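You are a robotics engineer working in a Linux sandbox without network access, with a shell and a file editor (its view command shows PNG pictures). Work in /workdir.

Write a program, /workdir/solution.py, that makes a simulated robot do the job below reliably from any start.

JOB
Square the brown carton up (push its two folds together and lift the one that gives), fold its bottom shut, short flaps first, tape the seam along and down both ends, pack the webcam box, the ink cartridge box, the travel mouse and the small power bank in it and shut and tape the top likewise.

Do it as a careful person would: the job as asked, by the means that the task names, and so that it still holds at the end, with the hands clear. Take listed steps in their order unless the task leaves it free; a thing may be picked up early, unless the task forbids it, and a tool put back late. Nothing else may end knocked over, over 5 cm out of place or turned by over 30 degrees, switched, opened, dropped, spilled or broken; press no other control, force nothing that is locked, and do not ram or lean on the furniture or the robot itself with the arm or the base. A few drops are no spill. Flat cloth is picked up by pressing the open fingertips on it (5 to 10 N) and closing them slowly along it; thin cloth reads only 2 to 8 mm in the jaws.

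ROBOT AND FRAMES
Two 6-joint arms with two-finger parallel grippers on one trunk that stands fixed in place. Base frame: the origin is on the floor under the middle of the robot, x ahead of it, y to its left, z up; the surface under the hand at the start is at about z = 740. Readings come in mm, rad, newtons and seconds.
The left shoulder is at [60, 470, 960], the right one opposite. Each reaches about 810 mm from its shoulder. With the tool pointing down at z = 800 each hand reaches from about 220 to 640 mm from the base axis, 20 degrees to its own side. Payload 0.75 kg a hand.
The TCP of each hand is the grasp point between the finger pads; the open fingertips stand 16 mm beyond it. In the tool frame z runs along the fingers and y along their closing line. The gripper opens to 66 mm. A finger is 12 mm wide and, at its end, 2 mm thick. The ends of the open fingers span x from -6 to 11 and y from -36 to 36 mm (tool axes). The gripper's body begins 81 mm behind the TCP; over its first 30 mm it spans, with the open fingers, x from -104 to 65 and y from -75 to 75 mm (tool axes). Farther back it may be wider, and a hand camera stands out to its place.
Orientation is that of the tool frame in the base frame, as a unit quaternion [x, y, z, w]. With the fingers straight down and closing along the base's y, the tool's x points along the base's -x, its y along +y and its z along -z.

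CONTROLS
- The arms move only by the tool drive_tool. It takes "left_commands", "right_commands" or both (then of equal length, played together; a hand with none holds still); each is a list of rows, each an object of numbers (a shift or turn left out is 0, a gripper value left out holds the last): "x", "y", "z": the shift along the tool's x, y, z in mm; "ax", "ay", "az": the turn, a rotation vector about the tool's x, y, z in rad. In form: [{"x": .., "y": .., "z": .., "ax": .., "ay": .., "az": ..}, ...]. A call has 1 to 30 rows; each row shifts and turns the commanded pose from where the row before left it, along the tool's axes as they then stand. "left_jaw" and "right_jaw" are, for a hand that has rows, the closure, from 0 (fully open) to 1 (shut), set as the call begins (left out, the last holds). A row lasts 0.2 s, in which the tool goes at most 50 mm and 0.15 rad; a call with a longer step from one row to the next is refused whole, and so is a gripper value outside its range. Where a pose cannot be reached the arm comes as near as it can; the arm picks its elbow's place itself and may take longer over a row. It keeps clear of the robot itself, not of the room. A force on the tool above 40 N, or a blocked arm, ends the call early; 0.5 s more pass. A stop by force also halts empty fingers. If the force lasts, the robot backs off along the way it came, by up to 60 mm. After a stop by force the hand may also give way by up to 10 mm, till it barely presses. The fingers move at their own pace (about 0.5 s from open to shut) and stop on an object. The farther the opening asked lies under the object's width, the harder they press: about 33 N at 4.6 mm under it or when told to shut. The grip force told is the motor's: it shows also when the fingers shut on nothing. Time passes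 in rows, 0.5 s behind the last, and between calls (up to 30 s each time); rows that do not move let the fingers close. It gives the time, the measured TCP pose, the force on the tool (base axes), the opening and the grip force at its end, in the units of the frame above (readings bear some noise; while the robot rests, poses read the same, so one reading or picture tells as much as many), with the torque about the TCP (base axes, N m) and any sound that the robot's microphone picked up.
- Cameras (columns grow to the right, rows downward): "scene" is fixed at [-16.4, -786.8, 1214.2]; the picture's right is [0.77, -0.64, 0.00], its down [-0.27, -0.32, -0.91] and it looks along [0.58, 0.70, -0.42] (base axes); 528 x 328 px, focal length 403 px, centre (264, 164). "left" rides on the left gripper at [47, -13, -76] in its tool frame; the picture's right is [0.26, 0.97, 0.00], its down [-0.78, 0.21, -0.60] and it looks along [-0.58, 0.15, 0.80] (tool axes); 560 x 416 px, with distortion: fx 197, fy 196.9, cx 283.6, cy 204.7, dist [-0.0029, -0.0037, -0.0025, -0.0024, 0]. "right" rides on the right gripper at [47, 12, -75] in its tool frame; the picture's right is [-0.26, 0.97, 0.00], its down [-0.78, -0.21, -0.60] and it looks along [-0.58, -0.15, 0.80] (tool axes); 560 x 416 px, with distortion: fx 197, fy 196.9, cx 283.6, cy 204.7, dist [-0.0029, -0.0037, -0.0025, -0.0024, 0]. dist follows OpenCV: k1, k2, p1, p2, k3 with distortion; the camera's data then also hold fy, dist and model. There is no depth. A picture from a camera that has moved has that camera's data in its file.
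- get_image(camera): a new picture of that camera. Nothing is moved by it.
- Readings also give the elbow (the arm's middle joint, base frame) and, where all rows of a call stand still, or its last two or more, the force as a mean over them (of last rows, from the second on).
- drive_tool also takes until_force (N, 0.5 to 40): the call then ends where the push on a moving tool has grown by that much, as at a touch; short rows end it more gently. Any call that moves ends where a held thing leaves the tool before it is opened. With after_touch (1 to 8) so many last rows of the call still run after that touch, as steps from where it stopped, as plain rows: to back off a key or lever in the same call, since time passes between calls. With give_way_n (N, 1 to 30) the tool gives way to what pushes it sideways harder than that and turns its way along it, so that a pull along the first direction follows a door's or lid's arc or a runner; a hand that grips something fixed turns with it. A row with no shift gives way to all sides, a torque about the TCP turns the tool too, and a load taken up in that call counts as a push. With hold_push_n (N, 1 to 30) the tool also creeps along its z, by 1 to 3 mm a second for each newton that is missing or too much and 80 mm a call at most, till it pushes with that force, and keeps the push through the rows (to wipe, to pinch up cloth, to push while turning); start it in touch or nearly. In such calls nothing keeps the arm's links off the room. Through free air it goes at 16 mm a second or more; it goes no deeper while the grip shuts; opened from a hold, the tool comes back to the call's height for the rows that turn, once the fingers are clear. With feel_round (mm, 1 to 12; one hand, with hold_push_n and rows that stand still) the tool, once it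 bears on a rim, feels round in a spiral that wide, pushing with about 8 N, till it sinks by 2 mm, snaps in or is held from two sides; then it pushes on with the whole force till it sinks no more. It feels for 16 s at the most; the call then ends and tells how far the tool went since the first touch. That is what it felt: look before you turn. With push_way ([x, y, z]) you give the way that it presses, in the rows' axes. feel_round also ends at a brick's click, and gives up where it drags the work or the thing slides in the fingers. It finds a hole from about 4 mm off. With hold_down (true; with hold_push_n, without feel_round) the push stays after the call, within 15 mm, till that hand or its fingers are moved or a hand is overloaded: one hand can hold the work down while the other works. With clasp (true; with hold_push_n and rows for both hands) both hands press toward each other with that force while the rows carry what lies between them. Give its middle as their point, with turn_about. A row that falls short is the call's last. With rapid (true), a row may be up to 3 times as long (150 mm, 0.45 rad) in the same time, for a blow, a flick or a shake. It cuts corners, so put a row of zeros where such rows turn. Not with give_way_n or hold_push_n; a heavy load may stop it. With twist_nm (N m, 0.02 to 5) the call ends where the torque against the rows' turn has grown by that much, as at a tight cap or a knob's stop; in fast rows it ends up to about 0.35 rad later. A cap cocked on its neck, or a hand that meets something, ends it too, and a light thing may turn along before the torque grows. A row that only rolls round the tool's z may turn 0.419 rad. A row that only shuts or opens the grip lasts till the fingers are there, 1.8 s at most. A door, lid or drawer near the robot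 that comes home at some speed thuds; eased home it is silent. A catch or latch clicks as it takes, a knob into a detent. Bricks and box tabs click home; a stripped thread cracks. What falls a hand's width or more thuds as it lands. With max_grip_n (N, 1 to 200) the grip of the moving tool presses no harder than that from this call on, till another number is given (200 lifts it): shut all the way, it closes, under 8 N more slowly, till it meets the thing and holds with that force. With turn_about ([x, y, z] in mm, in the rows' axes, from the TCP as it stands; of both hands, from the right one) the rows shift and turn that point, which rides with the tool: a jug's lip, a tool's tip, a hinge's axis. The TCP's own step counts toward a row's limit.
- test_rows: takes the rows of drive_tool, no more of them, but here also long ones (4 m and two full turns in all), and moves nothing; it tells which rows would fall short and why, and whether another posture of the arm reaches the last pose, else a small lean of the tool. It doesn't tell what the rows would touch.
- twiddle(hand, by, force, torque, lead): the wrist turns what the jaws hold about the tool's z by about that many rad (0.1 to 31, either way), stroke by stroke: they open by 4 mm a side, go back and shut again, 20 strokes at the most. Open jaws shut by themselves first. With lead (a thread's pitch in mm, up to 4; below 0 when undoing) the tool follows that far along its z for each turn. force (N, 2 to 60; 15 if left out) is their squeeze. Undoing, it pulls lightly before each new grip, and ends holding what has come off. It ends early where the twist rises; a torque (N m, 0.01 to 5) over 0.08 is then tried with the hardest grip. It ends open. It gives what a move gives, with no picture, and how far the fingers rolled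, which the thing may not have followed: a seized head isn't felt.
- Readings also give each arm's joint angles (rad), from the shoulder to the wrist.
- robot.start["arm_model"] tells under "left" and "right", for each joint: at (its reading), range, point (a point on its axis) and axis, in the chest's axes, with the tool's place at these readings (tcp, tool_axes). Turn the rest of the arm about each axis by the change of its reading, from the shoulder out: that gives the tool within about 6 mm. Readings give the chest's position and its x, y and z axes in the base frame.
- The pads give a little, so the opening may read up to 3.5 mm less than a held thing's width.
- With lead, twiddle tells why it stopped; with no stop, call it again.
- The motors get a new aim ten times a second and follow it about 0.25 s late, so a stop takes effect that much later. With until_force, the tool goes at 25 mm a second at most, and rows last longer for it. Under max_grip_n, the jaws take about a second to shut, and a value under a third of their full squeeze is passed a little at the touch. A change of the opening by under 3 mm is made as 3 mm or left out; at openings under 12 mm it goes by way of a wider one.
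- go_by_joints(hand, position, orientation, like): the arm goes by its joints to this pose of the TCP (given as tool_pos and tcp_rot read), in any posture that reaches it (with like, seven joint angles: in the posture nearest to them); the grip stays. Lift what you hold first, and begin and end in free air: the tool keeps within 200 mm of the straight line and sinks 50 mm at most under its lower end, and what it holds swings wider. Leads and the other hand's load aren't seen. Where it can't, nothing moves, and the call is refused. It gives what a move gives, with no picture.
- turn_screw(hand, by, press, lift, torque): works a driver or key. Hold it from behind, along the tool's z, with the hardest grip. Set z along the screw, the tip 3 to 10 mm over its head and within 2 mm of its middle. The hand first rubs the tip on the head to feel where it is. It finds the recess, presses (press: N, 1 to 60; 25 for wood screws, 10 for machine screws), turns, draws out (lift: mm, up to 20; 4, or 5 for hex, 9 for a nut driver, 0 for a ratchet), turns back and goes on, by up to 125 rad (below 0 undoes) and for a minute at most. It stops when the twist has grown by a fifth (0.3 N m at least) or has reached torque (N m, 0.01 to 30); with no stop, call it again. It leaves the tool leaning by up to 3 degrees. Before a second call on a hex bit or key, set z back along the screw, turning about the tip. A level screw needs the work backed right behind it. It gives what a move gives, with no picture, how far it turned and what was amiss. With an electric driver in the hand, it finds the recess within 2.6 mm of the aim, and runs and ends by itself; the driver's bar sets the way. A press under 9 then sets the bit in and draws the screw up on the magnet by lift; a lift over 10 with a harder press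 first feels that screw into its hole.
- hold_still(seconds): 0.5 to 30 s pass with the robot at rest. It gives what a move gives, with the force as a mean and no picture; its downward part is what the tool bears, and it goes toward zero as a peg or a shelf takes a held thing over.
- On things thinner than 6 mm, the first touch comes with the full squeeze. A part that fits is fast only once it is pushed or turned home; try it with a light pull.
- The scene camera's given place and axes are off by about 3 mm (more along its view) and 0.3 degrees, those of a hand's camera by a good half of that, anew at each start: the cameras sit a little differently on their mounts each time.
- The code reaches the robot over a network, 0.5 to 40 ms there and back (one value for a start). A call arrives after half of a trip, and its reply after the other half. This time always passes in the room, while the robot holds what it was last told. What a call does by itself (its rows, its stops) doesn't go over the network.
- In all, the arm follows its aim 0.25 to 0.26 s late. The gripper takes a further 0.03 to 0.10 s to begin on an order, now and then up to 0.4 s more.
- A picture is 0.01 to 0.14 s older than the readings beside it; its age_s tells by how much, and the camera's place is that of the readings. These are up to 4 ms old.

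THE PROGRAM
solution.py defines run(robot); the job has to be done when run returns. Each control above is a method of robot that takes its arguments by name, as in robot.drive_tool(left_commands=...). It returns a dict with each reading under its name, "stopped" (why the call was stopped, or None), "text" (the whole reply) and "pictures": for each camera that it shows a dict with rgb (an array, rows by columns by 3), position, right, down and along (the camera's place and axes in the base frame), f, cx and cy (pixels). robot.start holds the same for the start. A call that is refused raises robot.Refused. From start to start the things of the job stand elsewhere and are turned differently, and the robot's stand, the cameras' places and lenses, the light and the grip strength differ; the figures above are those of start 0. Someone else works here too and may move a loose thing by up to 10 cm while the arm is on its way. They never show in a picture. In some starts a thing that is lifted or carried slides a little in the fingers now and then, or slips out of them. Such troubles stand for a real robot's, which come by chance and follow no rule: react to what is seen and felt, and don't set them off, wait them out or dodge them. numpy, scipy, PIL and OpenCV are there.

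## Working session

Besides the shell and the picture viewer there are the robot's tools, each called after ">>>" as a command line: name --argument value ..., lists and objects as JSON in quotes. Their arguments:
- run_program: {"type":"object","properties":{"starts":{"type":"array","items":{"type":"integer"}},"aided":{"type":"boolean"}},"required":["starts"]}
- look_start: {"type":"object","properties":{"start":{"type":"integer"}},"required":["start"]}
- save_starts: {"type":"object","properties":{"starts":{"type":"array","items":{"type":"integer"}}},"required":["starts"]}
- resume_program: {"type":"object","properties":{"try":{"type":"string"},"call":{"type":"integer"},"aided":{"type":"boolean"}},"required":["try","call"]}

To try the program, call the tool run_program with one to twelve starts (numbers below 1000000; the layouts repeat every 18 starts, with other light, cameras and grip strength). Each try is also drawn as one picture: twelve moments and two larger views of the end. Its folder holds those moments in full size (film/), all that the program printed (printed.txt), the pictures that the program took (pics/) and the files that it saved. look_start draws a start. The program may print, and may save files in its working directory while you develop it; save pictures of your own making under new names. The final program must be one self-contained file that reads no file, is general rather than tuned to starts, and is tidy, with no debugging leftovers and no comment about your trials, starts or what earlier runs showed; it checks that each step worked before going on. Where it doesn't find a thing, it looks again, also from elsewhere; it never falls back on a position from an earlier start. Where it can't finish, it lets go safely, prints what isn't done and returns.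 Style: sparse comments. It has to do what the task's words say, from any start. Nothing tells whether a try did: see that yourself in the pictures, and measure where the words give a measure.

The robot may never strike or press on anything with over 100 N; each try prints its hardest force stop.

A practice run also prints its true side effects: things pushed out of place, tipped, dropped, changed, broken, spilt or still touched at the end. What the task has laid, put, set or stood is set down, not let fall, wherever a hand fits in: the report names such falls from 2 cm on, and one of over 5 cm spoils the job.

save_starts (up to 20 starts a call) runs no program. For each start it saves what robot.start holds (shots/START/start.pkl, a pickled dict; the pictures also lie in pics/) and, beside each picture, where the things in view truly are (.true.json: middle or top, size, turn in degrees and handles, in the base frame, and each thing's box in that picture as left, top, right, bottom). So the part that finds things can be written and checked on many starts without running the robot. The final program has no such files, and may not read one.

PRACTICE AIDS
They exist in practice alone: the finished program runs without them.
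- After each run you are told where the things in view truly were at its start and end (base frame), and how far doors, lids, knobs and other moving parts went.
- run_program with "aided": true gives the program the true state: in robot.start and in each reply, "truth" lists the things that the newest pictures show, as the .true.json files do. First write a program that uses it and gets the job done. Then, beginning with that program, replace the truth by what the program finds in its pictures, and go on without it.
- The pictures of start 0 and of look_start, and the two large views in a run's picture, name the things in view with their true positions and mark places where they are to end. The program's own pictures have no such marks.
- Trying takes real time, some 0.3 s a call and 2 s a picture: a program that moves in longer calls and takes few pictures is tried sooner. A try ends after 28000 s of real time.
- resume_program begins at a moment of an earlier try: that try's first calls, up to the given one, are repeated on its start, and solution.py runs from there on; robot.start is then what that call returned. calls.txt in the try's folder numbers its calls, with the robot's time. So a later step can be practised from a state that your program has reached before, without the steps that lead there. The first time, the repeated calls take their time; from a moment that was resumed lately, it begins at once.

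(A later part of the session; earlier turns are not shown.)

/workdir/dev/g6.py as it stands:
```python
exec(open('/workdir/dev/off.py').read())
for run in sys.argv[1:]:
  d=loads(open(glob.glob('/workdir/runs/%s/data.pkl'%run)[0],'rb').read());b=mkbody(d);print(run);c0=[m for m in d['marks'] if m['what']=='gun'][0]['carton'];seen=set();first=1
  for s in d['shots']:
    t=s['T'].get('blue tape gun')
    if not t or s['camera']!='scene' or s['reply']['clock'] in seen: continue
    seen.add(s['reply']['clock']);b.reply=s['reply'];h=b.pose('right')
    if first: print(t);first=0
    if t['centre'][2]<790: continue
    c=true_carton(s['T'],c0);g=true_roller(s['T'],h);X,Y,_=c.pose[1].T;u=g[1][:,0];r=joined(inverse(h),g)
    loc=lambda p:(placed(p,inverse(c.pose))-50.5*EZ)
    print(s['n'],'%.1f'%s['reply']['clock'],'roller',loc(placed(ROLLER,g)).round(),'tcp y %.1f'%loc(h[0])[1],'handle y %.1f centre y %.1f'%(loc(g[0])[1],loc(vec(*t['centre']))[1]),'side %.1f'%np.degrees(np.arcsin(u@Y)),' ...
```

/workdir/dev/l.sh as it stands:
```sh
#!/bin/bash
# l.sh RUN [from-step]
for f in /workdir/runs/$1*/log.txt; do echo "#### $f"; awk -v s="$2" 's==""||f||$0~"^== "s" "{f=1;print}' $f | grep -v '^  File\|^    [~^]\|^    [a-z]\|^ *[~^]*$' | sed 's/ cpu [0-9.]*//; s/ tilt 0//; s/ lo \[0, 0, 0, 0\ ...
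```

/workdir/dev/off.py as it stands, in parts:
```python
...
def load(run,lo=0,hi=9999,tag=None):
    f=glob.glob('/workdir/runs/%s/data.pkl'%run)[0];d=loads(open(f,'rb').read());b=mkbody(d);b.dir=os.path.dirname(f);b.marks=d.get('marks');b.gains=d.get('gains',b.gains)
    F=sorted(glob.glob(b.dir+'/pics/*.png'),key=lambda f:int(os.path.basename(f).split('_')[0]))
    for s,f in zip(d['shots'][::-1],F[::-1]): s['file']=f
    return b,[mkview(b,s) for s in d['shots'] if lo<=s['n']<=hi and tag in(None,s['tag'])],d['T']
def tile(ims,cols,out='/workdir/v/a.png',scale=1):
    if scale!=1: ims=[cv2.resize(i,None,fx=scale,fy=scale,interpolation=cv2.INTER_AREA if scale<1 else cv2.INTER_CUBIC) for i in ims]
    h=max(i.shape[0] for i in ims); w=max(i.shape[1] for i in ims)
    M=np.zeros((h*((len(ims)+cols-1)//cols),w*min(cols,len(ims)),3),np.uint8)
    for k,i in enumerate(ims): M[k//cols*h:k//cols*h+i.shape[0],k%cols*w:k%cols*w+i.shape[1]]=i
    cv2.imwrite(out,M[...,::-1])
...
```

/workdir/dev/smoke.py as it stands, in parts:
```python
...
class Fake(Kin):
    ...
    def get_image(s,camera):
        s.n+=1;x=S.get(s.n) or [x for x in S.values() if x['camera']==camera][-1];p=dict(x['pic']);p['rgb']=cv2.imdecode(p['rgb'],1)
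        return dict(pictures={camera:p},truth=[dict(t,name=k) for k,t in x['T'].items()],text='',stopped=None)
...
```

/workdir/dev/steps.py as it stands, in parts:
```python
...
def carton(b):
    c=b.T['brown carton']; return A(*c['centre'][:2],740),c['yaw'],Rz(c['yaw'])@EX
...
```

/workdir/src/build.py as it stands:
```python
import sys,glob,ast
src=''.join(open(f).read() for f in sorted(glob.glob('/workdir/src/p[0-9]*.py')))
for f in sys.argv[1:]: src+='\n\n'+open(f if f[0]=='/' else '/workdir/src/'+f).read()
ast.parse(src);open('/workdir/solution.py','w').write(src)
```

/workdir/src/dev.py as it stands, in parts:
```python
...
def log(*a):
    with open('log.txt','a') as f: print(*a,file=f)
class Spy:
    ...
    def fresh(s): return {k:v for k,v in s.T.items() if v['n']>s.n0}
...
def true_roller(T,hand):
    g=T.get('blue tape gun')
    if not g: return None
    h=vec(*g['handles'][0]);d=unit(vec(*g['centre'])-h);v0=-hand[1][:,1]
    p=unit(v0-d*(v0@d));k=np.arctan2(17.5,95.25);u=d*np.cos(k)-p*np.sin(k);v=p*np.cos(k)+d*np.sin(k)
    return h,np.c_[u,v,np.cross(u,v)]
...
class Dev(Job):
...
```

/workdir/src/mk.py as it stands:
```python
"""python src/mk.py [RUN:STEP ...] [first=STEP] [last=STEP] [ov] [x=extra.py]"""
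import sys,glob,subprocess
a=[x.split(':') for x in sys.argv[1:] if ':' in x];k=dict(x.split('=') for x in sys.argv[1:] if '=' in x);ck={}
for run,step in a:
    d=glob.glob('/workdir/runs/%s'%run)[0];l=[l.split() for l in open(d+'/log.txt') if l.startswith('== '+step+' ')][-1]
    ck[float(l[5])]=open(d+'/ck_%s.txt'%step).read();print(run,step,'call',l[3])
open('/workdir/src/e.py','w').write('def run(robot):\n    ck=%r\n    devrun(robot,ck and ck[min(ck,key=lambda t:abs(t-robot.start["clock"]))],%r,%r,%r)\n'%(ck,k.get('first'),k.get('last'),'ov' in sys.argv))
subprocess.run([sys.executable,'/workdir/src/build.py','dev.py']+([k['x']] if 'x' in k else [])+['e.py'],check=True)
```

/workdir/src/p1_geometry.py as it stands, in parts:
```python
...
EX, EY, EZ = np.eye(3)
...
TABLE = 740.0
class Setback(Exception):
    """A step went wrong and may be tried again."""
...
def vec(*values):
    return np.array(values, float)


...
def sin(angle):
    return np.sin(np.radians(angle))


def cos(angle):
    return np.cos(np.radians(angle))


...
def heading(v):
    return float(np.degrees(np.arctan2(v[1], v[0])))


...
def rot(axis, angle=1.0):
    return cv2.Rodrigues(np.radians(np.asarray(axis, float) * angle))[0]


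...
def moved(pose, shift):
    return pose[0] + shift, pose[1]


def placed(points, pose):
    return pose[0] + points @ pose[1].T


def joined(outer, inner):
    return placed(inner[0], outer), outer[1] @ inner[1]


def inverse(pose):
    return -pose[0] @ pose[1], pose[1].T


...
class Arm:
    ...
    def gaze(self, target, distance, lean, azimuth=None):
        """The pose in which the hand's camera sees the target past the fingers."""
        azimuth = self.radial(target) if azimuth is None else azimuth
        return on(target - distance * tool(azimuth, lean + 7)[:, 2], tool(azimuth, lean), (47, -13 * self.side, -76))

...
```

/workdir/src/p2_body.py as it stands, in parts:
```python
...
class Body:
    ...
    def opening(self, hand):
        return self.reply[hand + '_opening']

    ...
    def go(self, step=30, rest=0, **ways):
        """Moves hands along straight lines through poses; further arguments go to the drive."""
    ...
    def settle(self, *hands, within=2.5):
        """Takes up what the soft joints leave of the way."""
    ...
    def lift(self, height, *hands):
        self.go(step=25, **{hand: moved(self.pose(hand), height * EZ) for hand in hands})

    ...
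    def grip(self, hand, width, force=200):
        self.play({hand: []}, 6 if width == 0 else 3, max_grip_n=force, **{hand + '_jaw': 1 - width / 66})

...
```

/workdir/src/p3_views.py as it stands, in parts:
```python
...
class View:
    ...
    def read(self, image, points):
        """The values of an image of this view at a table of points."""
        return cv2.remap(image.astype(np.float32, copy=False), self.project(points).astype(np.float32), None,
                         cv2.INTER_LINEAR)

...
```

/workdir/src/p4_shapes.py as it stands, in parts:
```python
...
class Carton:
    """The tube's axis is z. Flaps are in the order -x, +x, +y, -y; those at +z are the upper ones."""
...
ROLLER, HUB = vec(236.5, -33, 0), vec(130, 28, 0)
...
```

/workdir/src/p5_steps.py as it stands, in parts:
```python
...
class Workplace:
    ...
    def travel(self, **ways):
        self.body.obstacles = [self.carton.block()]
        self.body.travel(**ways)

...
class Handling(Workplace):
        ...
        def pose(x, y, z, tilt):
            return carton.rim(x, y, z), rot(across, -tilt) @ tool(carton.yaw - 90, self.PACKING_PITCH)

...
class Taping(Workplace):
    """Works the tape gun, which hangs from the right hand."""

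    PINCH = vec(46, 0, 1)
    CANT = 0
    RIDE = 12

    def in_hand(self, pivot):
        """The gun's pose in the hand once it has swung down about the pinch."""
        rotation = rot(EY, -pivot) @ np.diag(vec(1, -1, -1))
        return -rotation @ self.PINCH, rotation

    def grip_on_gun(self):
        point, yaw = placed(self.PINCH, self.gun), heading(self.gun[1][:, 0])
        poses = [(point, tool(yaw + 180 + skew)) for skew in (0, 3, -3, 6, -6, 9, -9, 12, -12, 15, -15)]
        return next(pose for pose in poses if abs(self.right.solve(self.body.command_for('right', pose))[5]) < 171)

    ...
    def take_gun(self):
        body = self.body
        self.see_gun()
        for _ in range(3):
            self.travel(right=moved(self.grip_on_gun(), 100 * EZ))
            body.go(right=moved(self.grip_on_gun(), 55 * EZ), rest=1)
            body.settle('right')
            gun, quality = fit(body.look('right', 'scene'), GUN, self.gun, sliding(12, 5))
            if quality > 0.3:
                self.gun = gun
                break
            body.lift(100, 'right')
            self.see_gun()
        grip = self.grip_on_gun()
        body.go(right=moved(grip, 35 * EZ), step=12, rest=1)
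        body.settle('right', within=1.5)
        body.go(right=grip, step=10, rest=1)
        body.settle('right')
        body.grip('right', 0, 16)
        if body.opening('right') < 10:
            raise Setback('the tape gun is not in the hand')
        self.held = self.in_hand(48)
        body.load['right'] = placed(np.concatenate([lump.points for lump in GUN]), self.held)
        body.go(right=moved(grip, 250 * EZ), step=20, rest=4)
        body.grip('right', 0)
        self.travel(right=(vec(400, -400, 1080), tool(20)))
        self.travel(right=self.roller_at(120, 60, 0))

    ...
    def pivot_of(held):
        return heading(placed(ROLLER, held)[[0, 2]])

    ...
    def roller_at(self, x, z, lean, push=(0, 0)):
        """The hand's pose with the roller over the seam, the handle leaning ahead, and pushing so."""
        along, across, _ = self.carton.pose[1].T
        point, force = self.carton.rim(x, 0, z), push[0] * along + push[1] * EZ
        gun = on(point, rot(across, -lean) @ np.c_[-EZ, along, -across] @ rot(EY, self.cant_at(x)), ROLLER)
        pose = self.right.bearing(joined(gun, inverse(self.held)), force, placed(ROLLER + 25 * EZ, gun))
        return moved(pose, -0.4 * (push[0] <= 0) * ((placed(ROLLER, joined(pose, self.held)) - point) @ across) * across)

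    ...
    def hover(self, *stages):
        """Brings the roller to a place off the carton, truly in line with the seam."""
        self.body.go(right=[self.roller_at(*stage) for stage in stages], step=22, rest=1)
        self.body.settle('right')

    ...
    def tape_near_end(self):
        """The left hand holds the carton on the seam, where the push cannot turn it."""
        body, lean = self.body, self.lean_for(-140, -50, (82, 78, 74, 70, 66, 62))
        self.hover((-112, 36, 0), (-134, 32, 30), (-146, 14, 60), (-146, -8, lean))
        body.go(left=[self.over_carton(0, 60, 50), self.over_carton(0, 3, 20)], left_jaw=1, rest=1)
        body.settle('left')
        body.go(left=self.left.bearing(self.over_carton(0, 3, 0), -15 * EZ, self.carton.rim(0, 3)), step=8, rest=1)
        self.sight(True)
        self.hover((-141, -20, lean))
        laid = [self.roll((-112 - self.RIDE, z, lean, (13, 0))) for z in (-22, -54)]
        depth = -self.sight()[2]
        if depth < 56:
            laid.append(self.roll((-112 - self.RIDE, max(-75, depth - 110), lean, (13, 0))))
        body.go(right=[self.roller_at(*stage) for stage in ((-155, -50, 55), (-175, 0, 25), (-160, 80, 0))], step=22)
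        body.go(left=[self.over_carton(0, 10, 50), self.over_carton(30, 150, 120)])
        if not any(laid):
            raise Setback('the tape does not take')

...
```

```bash
cd /workdir && export OMP_NUM_THREADS=1 OPENBLAS_NUM_THREADS=1 && cat > src/x1.py <<'EOF'
def xseal(s):
    b=s.body;r=b.robot;real=s.carton
    def tg(what):
        for cam in('scene','right','left'):
            r.get_image(camera=cam);T=r.fresh()
            if 'blue tape gun' in T: break
        else: log(what,'no truth');return None
        h=b.pose('right');g=true_roller(T,h);t=joined(inverse(h),g);Y=s.carton.pose[1][:,1]
        log(' ',what,'%.0fs'%r.last['clock'],'tcp in gun',placed(h[0],inverse(g)).round(),'piv %.1f'%heading(t[1][[0,2],0]),'side %.1f'%np.degrees(np.arcsin(g[1][:,0]@Y)),'tilt',T['blue tape gun']['tilt'],'roller',(placed(placed(ROLLER,g),inverse(s.carton.pose))-50.5*EZ).round(),'op %.1f'%b.opening('right'))
        return t
    for u,w,force in VARIANTS:
        log('variant',u,w,force);s.carton=real
        try:
            s.travel(right=s.right.gaze(placed(vec(90,0,0),s.gun),330,8),right_jaw=0);r.get_image(camera='right');t=r.fresh()['blue tape gun']
            s.gun=vec(*t['handles'][0]),rot(EZ,t['yaw']);s.PINCH=vec(u,0,w);grip=s.grip_on_gun();log('  gun at',t['handles'],t['yaw'])
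            s.travel(right=moved(grip,90*EZ));b.go(right=moved(grip,35*EZ),rest=1);b.settle('right',within=1.5);b.go(right=grip,step=10,rest=1);b.settle('right',within=1.5)
            b.grip('right',0,force);tg('gripped')
            for z in(60,130,250):
                b.go(right=moved(grip,z*EZ),step=20,rest=1);t=tg('lift %d'%z)
            b.grip('right',0);s.held=t
            s.carton=Carton((vec(430,-290,TABLE-50.5),rot(EZ,-45)));s.CANT=3
            b.go(right=moved(grip,300*EZ));b.obstacles=[];b.travel(right=s.roller_at(0,60,0));s.held=tg('hover') or s.held
            s.hover((0,28,0))
            for c in(3,0,-3,-6,-9):
                s.CANT=c;b.go(right=s.roller_at(0,12+.45*abs(c),0,(0,-14)),step=10,rest=8);t=tg('cant %d'%c)
                if t is not None and abs(s.pivot_of(t)-s.pivot_of(s.held))>9: break
            b.go(right=moved(b.pose('right'),90*EZ));s.held=tg('up') or s.held
            piv=s.pivot_of(s.held)+6;along=s.gun[1][:,0]
            low=lambda a:moved(grip,190*((1-cos(a))*along+sin(a)*EZ))
            b.travel(right=moved(low(piv),60*EZ));b.go(right=[low(a) for a in np.linspace(piv,0,6)],step=15,rest=1);b.grip('right',66);b.go(right=moved(grip,110*EZ))
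        except Setback as e:
            log('  setback',e);b.grip('right',66);b.lift(80,'right')
    raise Setback('done')
Dev.seal=xseal
VARIANTS=[(40,-4,200),(46,2,200),(40,-12,200),(55,-6,200)]
EOF
python src/mk.py 059_start17:seal ov x=x1.py
```

```text
059_start17 seal call 333
```

>>> resume_program --try "059_start17" --call 333 --aided true

```text
start 17: the program ran to its end; ended at 657 s after 143 calls; force stops 0; side effects: spares carton back bottom is still touched; spares carton front bottom is still touched; picture: runs/069_start17/film.png
truly, at the start (base frame, mm): brown carton middle [430.0, -156.0, 742.0], turned -78.0 degrees; webcam box middle [330.0, 61.0, 765.0], turned -174.0 degrees; brown carton inside top [386.0, -165.0, 818.0], turned -78.0 degrees; ink cartridge box middle [507.0, 255.0, 764.0], turned 125.0 degrees; travel mouse middle [452.0, 78.0, 756.0], turned -115.0 degrees; small power bank middle [588.0, 127.0, 751.0], turned 7.0 degrees; brown carton left wall middle [422.0, -122.0, 748.0], turned to 2.0 degrees (shut 90.0, open 0.0); brown carton left bottom flap middle [339.0, -139.0, 748.0], turned to 0.0 degrees (shut 90.0, open 0.0); brown carton back bottom flap middle [374.0, -321.0, 751.0], turned to 0.0 degrees (shut 90.0, open 0.0); brown carton front bottom flap middle [343.0, -175.0, 742.0], turned to 0.0 degrees (shut 90.0, open 0.0); brown carton back wall middle [461.0, -303.0, 751.0], turned to 178.0 degrees (shut 90.0, open 0.0); brown carton left top flap middle [505.0, -104.0, 748.0], turned to 0.0 degrees (shut 90.0, open 0.0); brown carton right bottom flap middle [385.0, -355.0, 744.0], turned to -0.0 degrees (shut 90.0, open 0.0); brown carton right wall middle [468.0, -337.0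, 744.0], turned to 2.0 degrees (shut 90.0, open 0.0); brown carton front top flap middle [517.0, -138.0, 742.0], turned to 0.0 degrees (shut 90.0, open 0.0); brown carton back top flap middle [548.0, -284.0, 751.0], turned to 0.0 degrees (shut 90.0, open 0.0)
truly, at the end (base frame, mm): brown carton middle [372.0, -100.0, 866.0], turned -33.0 degrees; webcam box middle [492.0, 398.0, 765.0], turned 91.0 degrees; brown carton inside top [414.0, -35.0, 911.0], turned -33.0 degrees; small power bank middle [300.0, 357.0, 751.0], turned -93.0 degrees; brown carton left bottom flap middle [353.0, 3.0, 913.0], turned to 89.4 degrees (shut 90.0, open 0.0); brown carton front bottom flap middle [393.0, -68.0, 923.0], turned to 80.0 degrees (shut 90.0, open 0.0); brown carton back bottom flap middle [439.0, -5.0, 920.0], turned to 84.1 degrees (shut 90.0, open 0.0); brown carton left wall middle [322.0, 24.0, 866.0], turned to 88.2 degrees (shut 90.0, open 0.0); brown carton back wall middle [459.0, 27.0, 866.0], turned to 91.8 degrees (shut 90.0, open 0.0); brown carton right bottom flap middle [478.0, -75.0, 913.0], turned to 89.5 degrees (shut 90.0, open 0.0); brown carton right wall middle [510.0, -96.0, 866.0], turned to 88.2 degrees (shut 90.0, open 0.0); brown carton front top flap middle [370.0, -103.0, 778.0], turned to -6.1 degrees (shut 90.0, open 0.0); brown carton right top flap middle [510.0, -97.0, 781.0], turned to -0.0 degrees (shut 90.0, open 0.0); blue tape gun middle [517.0, -304.0, 779.0], turned 116.0 degrees; leaflet middle [768.0, -104.0, 873.0], turned -94.0 degrees
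truly, parts that move: brown carton left wall turns from 90 (shut) to 0 (open) degrees: 2 at the start, 2 to 90.3 on the way, 88.2 at the end; brown carton left bottom flap turns from 90 (shut) to 0 (open) degrees: 0 at the start, 0 to 90 on the way, 89.4 at the end; brown carton back bottom flap turns from 90 (shut) to 0 (open) degrees: 0 at the start, 0 to 90.3 on the way, 84.1 at the end; brown carton front bottom flap turns from 90 (shut) to 0 (open) degrees: 0 at the start, 0 to 89.6 on the way, 80 at the end; brown carton back wall turns from 90 (shut) to 0 (open) degrees: 178 at the start, 89.7 to 178 on the way, 91.8 at the end; brown carton left top flap turns from 90 (shut) to 0 (open) degrees: 0 at the start, 0 to 0 on the way, 0 at the end; brown carton right bottom flap turns from 90 (shut) to 0 (open) degrees: -0 at the start, -0 to 90 on the way, 89.5 at the end; brown carton right wall turns from 90 (shut) to 0 (open) degrees: 2 at the start, 2 to 90.3 on the way, 88.2 at the end
```

```bash
cd /workdir && dev/l.sh 069 | cut -c1-170
```

```text
#### /workdir/runs/069_start17/log.txt

== seal call 333 clock 419.2 real 0
variant 40 -4 200
 gun at [[455.0,-539.0,769.0]] -10.0
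 gripped 435s tcp in gun [41. -2. -5.] piv 0.2 side 22.1 roller [ 538. -319. -148.] op 24.0
 lift 60 436s tcp in gun [39. -3. -4.] piv 12.2 side 28.8 tilt 15 roller [ 516. -299. -157.] op 22.4
 lift 130 438s tcp in gun [36. -2. -8.] piv 31.1 side 25.6 tilt 35 roller [ 495. -307. -151.] op 21.9
 lift 250 440s tcp in gun [ 34. -2. -10.] piv 48.6 side 18.9 tilt 52 roller [ 469. -324. -77.] op 21.9
 hover 451s tcp in gun [28. 2. -6.] piv 52.6 side 5.7 tilt 96 roller [-6. 13. 49.] op 21.9
 cant 3 456s tcp in gun [28. 2. -7.] piv 50.8 side 0.8 tilt 91 roller [ 1. -5. 11.] op 21.9
 cant 0 458s tcp in gun [29. 2. -6.] piv 50.4 side -2.2 tilt 88 roller [ 2. -4. 11.] op 21.9
 cant -3 461s tcp in gun [29. 1. -6.] piv 50.2 side -5.6 tilt 85 roller [ 2. -6. 12.] op 21.9
 cant -6 463s tcp in gun [28. 1. -6.] piv 50.6 side -8.3 tilt 81 roller [-0. -5. 12.] op 21.9
 cant -9 466s tcp in gun [28. 1. -6.] piv 50.5 side -11.9 tilt 78 roller [-2. -8. 12.] op 21.9
 up 467s tcp in gun [28. 1. -6.] piv 51.1 side -13.6 tilt 77 roller [ -5. -15. 87.] op 21.9
variant 46 2 200
 gun at [[462.0,-542.0,769.0]] -1.0
 gripped 502s tcp in gun [45. -1. 1.] piv -0.2 side 30.6 roller [ 535. -285. -148.] op 21.9
 lift 60 504s tcp in gun [44. -1. 1.] piv 9.5 side 30.3 tilt 12 roller [ 521. -290. -150.] op 21.9
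 lift 130 505s tcp in gun [40. -2. -2.] piv 32.6 side 25.1 tilt 36 roller [ 498. -302. -152.] op 21.9
 lift 250 508s tcp in gun [37. -2. -4.] piv 49.9 side 18.1 tilt 53 roller [ 473. -320. -77.] op 21.9
 hover 518s tcp in gun [35. 1. -4.] piv 51.8 side 3.5 tilt 94 roller [-6. 0. 53.] op 21.9
 cant 3 523s tcp in gun [36. 2. -4.] piv 50.0 side 0.7 tilt 91 roller [ 0. -5. 11.] op 21.9
 cant 0 526s tcp in gun [36. 2. -4.] piv 49.9 side -2.2 tilt 88 roller [-0. -5. 11.] op 21.9
 cant -3 528s tcp in gun [36. 1. -4.] piv 49.5 side -5.7 tilt 85 roller [-3. -7. 12.] op 21.9
 cant -6 531s tcp in gun [36. 1. -4.] piv 49.5 side -9.1 tilt 81 roller [-5. -8. 12.] op 21.9
 cant -9 534s tcp in gun [36. 1. -4.] piv 49.5 side -12.2 tilt 78 roller [ -4. -10. 13.] op 21.9
 up 535s tcp in gun [37. 1. -4.] piv 50.2 side -13.9 tilt 76 roller [ -7. -17. 89.] op 21.9
variant 40 -12 200
 gun at [[464.0,-537.0,769.0]] 0.0
 gripped 568s tcp in gun [ 38. -1. -13.] piv -0.1 side 31.8 roller [ 532. -274. -148.] op 19.7
 lift 60 570s tcp in gun [ 38. -3. -14.] piv 11.4 side 30.7 tilt 14 roller [ 521. -279. -154.] op 19.7
 lift 130 571s tcp in gun [ 37. -3. -18.] piv 35.5 side 24.3 tilt 38 roller [ 497. -293. -159.] op 19.4
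 lift 250 574s tcp in gun [ 37. -4. -20.] piv 42.6 side 20.8 tilt 45 roller [ 490. -301. -61.] op 19.4
 hover 584s tcp in gun [ 37. -0. -20.] piv 42.2 side 1.3 tilt 91 roller [-6. -7. 52.] op 19.4
 cant 3 589s tcp in gun [ 36. 0. -19.] piv 39.9 side 0.4 tilt 89 roller [-1. -7. 10.] op 19.4
 cant 0 592s tcp in gun [ 36. 0. -19.] piv 39.3 side -3.0 tilt 86 roller [-2. -8. 11.] op 19.4
 cant -3 594s tcp in gun [ 36. 0. -19.] piv 38.6 side -6.8 tilt 83 roller [ -7. -12. 12.] op 19.4
 cant -6 597s tcp in gun [ 36. -0. -19.] piv 38.7 side -10.4 tilt 79 roller [ -8. -14. 12.] op 19.4
 cant -9 600s tcp in gun [ 36. 0. -19.] piv 38.4 side -14.0 tilt 76 roller [ -9. -18. 12.] op 19.4
 up 601s tcp in gun [ 36. -0. -19.] piv 40.6 side -14.1 tilt 76 roller [ -9. -21. 82.] op 19.4
variant 55 -6 200
 gun at [[470.0,-534.0,769.0]] 0.0
 gripped 636s tcp in gun [53. -1. -8.] piv -0.4 side 32.4 roller [ 535. -268. -148.] op 21.9
 lift 60 637s tcp in gun [51. -1. -8.] piv 10.7 side 30.8 tilt 14 roller [ 526. -274. -149.] op 21.9
 lift 130 639s tcp in gun [ 47. -2. -11.] piv 28.5 side 27.2 tilt 32 roller [ 515. -281. -135.] op 21.9
 lift 250 641s tcp in gun [ 46. -2. -12.] piv 35.2 side 24.9 tilt 38 roller [ 511. -283. -34.] op 21.9
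 hover 652s tcp in gun [55. 13. -5.] piv 45.8 side 18.1 tilt 106 roller [-109. 56. 173.] op 51.3
 !! 471 653.5 stopped in row 4 (right hand): the arm was blocked; the commanded pose is now the measured one ['stopped in row 4 (right hand): the arm was blocked; the com
 setback stopped in row 4 (right hand): the arm was blocked; the commanded pose is now the measured one
FAILED seal Traceback (most recent call last):
<run_path>.Setback: done
 true [415.8 -36.5 866. ] yaw -32.8 sh 92 up [89,90,84,80] lo [0,0,0,-6]
end call 476 clock 657.2 real 385
```

```bash
cd /workdir && export OMP_NUM_THREADS=1 OPENBLAS_NUM_THREADS=1; ls runs/067_start17/film/; python - <<'EOF'
exec(open('/workdir/dev/off.py').read())
F=sorted(glob.glob('/workdir/runs/067_start17/film/*'))
ims=[cv2.imread(f)[...,::-1] for f in F[-3:]];print([i.shape for i in ims])
b,V,T=load('067_start17',403,410)
tile([np.clip(i*1.5,0,255).astype(np.uint8) for i in ims[-2:]+[cv2.resize(v.rgb,None,fx=1.3,fy=1.3) for v in V if v.n in(404,409,410,408)]],2)
EOF
```

```text
00_419s.png
01_423s.png
02_454s.png
03_454s.png
04_466s.png
05_473s.png
06_479s.png
07_487s.png
08_490s.png
09_491s.png
10_506s.png
11_511s.png
[(400, 640, 3), (400, 640, 3), (400, 640, 3)]
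```

View /workdir/v/a.png

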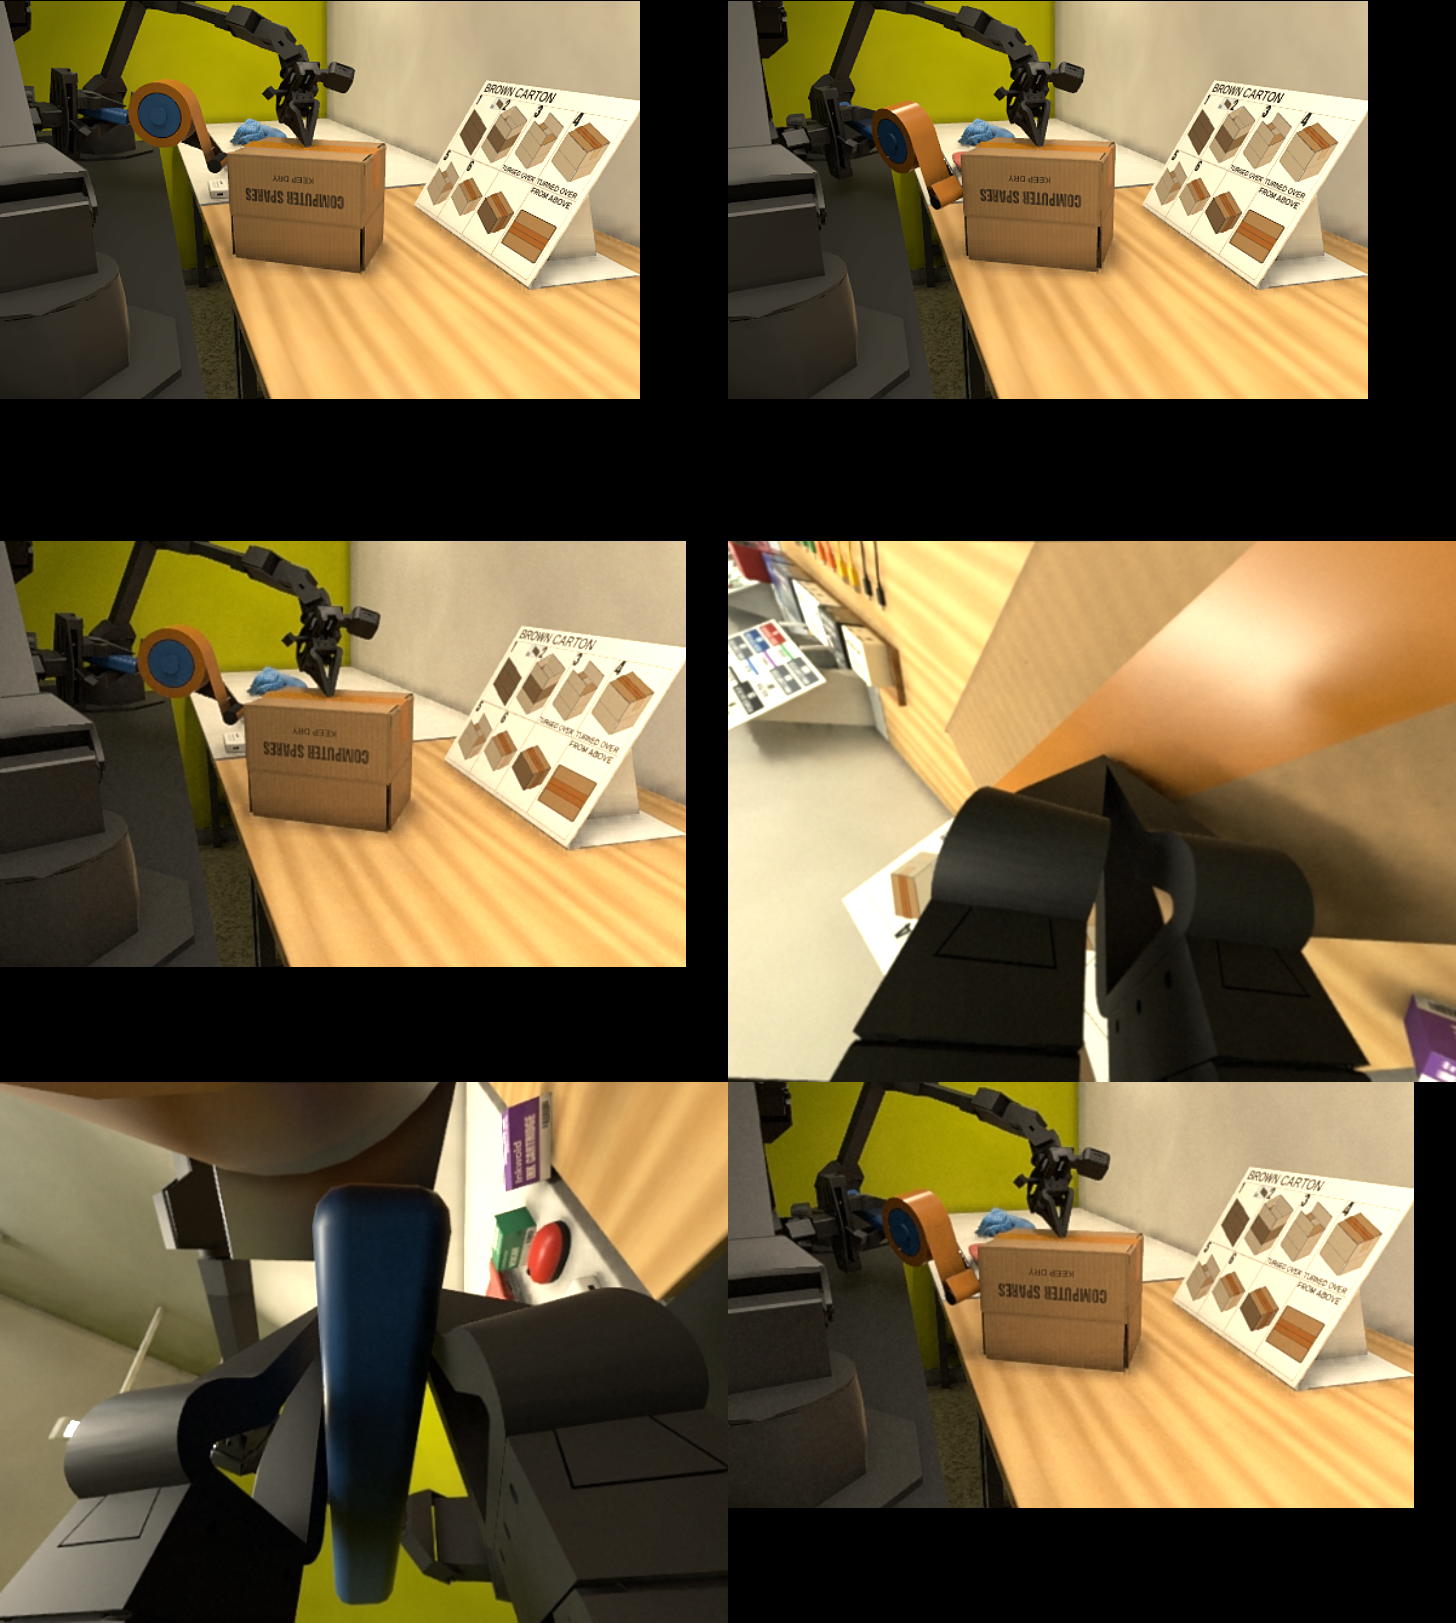

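```bash
cd /workdir && export OMP_NUM_THREADS=1 OPENBLAS_NUM_THREADS=1 && python - <<'EOF'
p='src/p5_steps.py';s=open(p).read()
s=s.replace("    PINCH = vec(46, 0, 1)","    GRASP, PINCH = vec(46, 0, 1), vec(36, 0, -4)").replace("    CANT = 0\n    RIDE = 12","    CANT = 2\n    RIDE = 12").replace("self.held = self.in_hand(48)","self.held = self.in_hand(51)")
s=s.replace("point, yaw = placed(self.PINCH, self.gun)","point, yaw = placed(self.GRASP, self.gun)")
s=s.replace("        body.grip('right', 0, 16)\n","        body.grip('right', 0)\n").replace("""step=20, rest=4)
        body.grip('right', 0)
""","""step=20, rest=2)
""")
s=s.replace("placed(ROLLER + 25 * EZ, gun))","point)")
s=s.replace("(-112 - self.RIDE, z, lean, (13, 0))","(-112 - self.RIDE, z, lean, (12, 0))")
open(p,'w').write(s)
EOF
python dev/dry2.py seal2 17 | grep -i "tape\|seal\|FAIL" | cut -c1-200; python src/mk.py 059_start17:seal ov
```

```text
 tape_far_end     t 237 gap  69 r q2<33 q3<68 q4 20..25 q5>58 q6 -44..-34 str 595 low 299 jump 8
 tape_top         t 255 gap  36 l q2<25 q3<106 q4 -30..24 q5>35 q6 40..55 str 491 low 177 jump 7 | r q2<33 q3<79 q4 15..27 q5>55 q6 -40..-26 str 596 low 343 jump 9
 tape_near_end    t 277 gap  82 l q2<30 q3<98 q4 16..25 q5>34 q6 46..64 str 505 low 128 jump 5 | r q2<44 q3<92 q4 -88..14 q5>52 q6 -24..44 str 533 low 105 jump 9
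seal FAILED     ~^^
  File "/workdir/src/p5_steps.py", line 747, in seal
059_start17 seal call 333
```

>>> resume_program --try "059_start17" --call 333 --aided true

```text
start 17: the program ran to its end; ended at 519 s after 88 calls; force stops 0; side effects: spares gun is still touched; picture: runs/070_start17/film.png
truly, at the start (base frame, mm): brown carton middle [430.0, -156.0, 742.0], turned -78.0 degrees; webcam box middle [330.0, 61.0, 765.0], turned -174.0 degrees; brown carton inside top [386.0, -165.0, 818.0], turned -78.0 degrees; ink cartridge box middle [507.0, 255.0, 764.0], turned 125.0 degrees; travel mouse middle [452.0, 78.0, 756.0], turned -115.0 degrees; small power bank middle [588.0, 127.0, 751.0], turned 7.0 degrees; brown carton left wall middle [422.0, -122.0, 748.0], turned to 2.0 degrees (shut 90.0, open 0.0); brown carton left bottom flap middle [339.0, -139.0, 748.0], turned to 0.0 degrees (shut 90.0, open 0.0); brown carton back bottom flap middle [374.0, -321.0, 751.0], turned to 0.0 degrees (shut 90.0, open 0.0); brown carton front bottom flap middle [343.0, -175.0, 742.0], turned to 0.0 degrees (shut 90.0, open 0.0); brown carton back wall middle [461.0, -303.0, 751.0], turned to 178.0 degrees (shut 90.0, open 0.0); brown carton left top flap middle [505.0, -104.0, 748.0], turned to 0.0 degrees (shut 90.0, open 0.0); brown carton right bottom flap middle [385.0, -355.0, 744.0], turned to -0.0 degrees (shut 90.0, open 0.0); brown carton right wall middle [468.0, -337.0, 744.0], turned to 2.0 degrees (shut 90.0, open 0.0); brown carton front top flap middle [517.0, -138.0, 742.0], turned to 0.0 degrees (shut 90.0, open 0.0); brown carton back top flap middle [548.0, -284.0, 751.0], turned to 0.0 degrees (shut 90.0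, open 0.0)
truly, at the end (base frame, mm): brown carton middle [362.0, -117.0, 866.0], turned -36.0 degrees; brown carton inside top [407.0, -55.0, 911.0], turned -36.0 degrees; ink cartridge box middle [507.0, 255.0, 764.0], turned 125.0 degrees; small power bank middle [300.0, 357.0, 751.0], turned -93.0 degrees; blue tape gun middle [369.0, -425.0, 1026.0], turned -163.0 degrees; brown carton back bottom flap middle [429.0, -23.0, 917.0], turned to 90.3 degrees (shut 90.0, open 0.0); brown carton back wall middle [451.0, 8.0, 866.0], turned to 89.7 degrees (shut 90.0, open 0.0); brown carton right bottom flap middle [466.0, -97.0, 913.0], turned to 90.1 degrees (shut 90.0, open 0.0); brown carton front bottom flap middle [384.0, -86.0, 917.0], turned to 90.3 degrees (shut 90.0, open 0.0); brown carton right wall middle [497.0, -119.0, 866.0], turned to 90.3 degrees (shut 90.0, open 0.0); brown carton back top flap middle [451.0, 9.0, 778.0], turned to -0.0 degrees (shut 90.0, open 0.0); brown carton right top flap middle [497.0, -120.0, 782.0], turned to -0.0 degrees (shut 90.0, open 0.0); brown carton left top flap middle [316.0, 11.0, 782.0], turned to 0.0 degrees (shut 90.0, open 0.0); brown carton front top flap middle [362.0, -116.0, 778.0], turned to 1.4 degrees (shut 90.0, open 0.0); leaflet middle [768.0, -104.0, 873.0], turned -94.0 degrees
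truly, parts that move: brown carton left wall turns from 90 (shut) to 0 (open) degrees: 2 at the start, 2 to 90.3 on the way, 90.3 at the end; brown carton left bottom flap turns from 90 (shut) to 0 (open) degrees: 0 at the start, 0 to 90 on the way, 90 at the end; brown carton back bottom flap turns from 90 (shut) to 0 (open) degrees: 0 at the start, 0 to 90.3 on the way, 90.3 at the end; brown carton front bottom flap turns from 90 (shut) to 0 (open) degrees: 0 at the start, 0 to 90.3 on the way, 90.3 at the end; brown carton back wall turns from 90 (shut) to 0 (open) degrees: 178 at the start, 89.7 to 178 on the way, 89.7 at the end; brown carton left top flap turns from 90 (shut) to 0 (open) degrees: 0 at the start, 0 to 0 on the way, 0 at the end; brown carton right bottom flap turns from 90 (shut) to 0 (open) degrees: -0 at the start, -0 to 90.1 on the way, 90.1 at the end; brown carton right wall turns from 90 (shut) to 0 (open) degrees: 2 at the start, 2 to 90.3 on the way, 90.3 at the end
```

```bash
cd /workdir && export OMP_NUM_THREADS=1 OPENBLAS_NUM_THREADS=1 && dev/l.sh 070 seal | grep -v 'gun q' | tail -44; python dev/g6.py 070_start17 | sed 's/  */ /g' | cut -c1-150 | tail -n +3
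```

```text
#### /workdir/runs/070_start17/log.txt

== seal call 333 clock 419.2 real 0
 350 450s locate q 0.78 [401.7 -51.8 866.5] yaw -35.0 sh 90 up [90,90,90,88]  err [0.7 2.8] 1.2
 360 461s roll [124,-22,4,[-8,0]] True [101.2 1.4 -19.5] op 24 F [ -2. -10. -11.]
 363 462s roll [124,-10.0,4,[-8,0]] True [101.1 0.4 -1.7] op 24 F [ -8. -13. -12.]
 374 472s roll [90,12,-1,[0,-15]] True [97.1 2.9 10.2] op 22 F [12. 6. 12.]
 377 474s roll [25,12,0,[0,-15]] True [34.2 0.1 10.4] op 22 F [10. 7. 10.]
 383 481s roll [-40.0,12,0,[0,-15]] True [-29.5 -0.5 11.1] op 22 F [ 7. 6. 11.]
 388 485s roll [-92.0,12,0,[0,-15]] True [-82.5 -1.7 11. ] op 22 F [-2. -6. 1.]
 393 487s roll [-115.0,12,0,[0,-15]] True [-107.9 -2. 10.6] op 22 F [ -3. -10. -2.]
 407 505s roll [-124,-22,62,[12,0]] False [-102.9 8.4 -15.2] op 24 F [-6. 6. -5.]
 410 507s roll [-124,-54,62,[12,0]] True [-100.7 3.9 -50.1] op 25 F [-8. 28. -6.]
 !! 415 511.8 None ['heard: snap']
FAILED seal Traceback (most recent call last):
<run_path>.Setback: a pose is out of reach
 true [406.5 -54.5 866.6] yaw -35.8 sh 90 up [90,90,90,90] lo [0,0,0,1]
end call 421 clock 519.3 real 177

350 450.1 roller [118. 13. 47.] tcp y 11.9 handle y 9.8 centre y 12.7 side 1.2 piv 53.7 tcp in gun [31. 1. -1.] op 22
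356 453.6 roller [151. 8. 9.] tcp y 11.5 handle y 9.8 centre y 10.5 side -0.1 piv 53.5 tcp in gun [31. 2. -2.] op 22
362 460.6 roller [126. 2. -23.] tcp y 9.4 handle y 8.9 centre y 5.8 side -1.8 piv 52.9 tcp in gun [30. 2. -1.] op 24
365 462.0 roller [125. 2. -5.] tcp y 7.5 handle y 6.4 centre y 4.7 side -1.1 piv 53.3 tcp in gun [30. 3. -2.] op 24
371 467.1 roller [104. 5. 34.] tcp y 3.4 handle y 0.9 centre y 3.6 side 1.3 piv 54.4 tcp in gun [28. 1. -2.] op 22
376 471.7 roller [93. 2. 12.] tcp y 5.2 handle y 2.6 centre y 4.0 side 0.4 piv 53.3 tcp in gun [28. 1. -2.] op 22
379 474.1 roller [30. -4. 12.] tcp y 2.5 handle y 1.3 centre y 0.9 side -0.8 piv 52.5 tcp in gun [28. 1. -1.] op 22
382 478.6 roller [31. -4. 12.] tcp y 1.8 handle y -0.1 centre y 0.2 side -0.4 piv 52.8 tcp in gun [28. 1. -2.] op 22
385 481.4 roller [-34. 5. 13.] tcp y -0.8 handle y -3.7 centre y 1.4 side 2.5 piv 52.6 tcp in gun [28. 1. -2.] op 22
390 484.6 roller [-84. 1. 12.] tcp y -3.1 handle y -6.2 centre y -1.4 side 2.3 piv 52.6 tcp in gun [28. 1. -2.] op 22
395 487.1 roller [-107. -2. 13.] tcp y -2.2 handle y -4.2 centre y -1.6 side 1.0 piv 52.7 tcp in gun [28. 1. -1.] op 22
403 499.1 roller [-151. -3. -12.] tcp y -8.7 handle y -11.3 centre y -7.4 side 2.1 piv 52.7 tcp in gun [30. 2. -1.] op 22
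409 504.9 roller [-124. 8. -39.] tcp y 19.1 handle y 16.8 centre y 15.8 side -1.5 piv 51.7 tcp in gun [28. 1. -3.] op 24
412 506.6 roller [-126. 1. -76.] tcp y 9.7 handle y 6.3 centre y 6.9 side -0.6 piv 51.4 tcp in gun [29. 1. -4.] op 25
421 519.3 roller [ 98. -357. -10.] tcp y -280.0 handle y -272.0 centre y -322.3 side -26.0 piv 57.5 tcp in gun [25. 2. -6.] op 22
```

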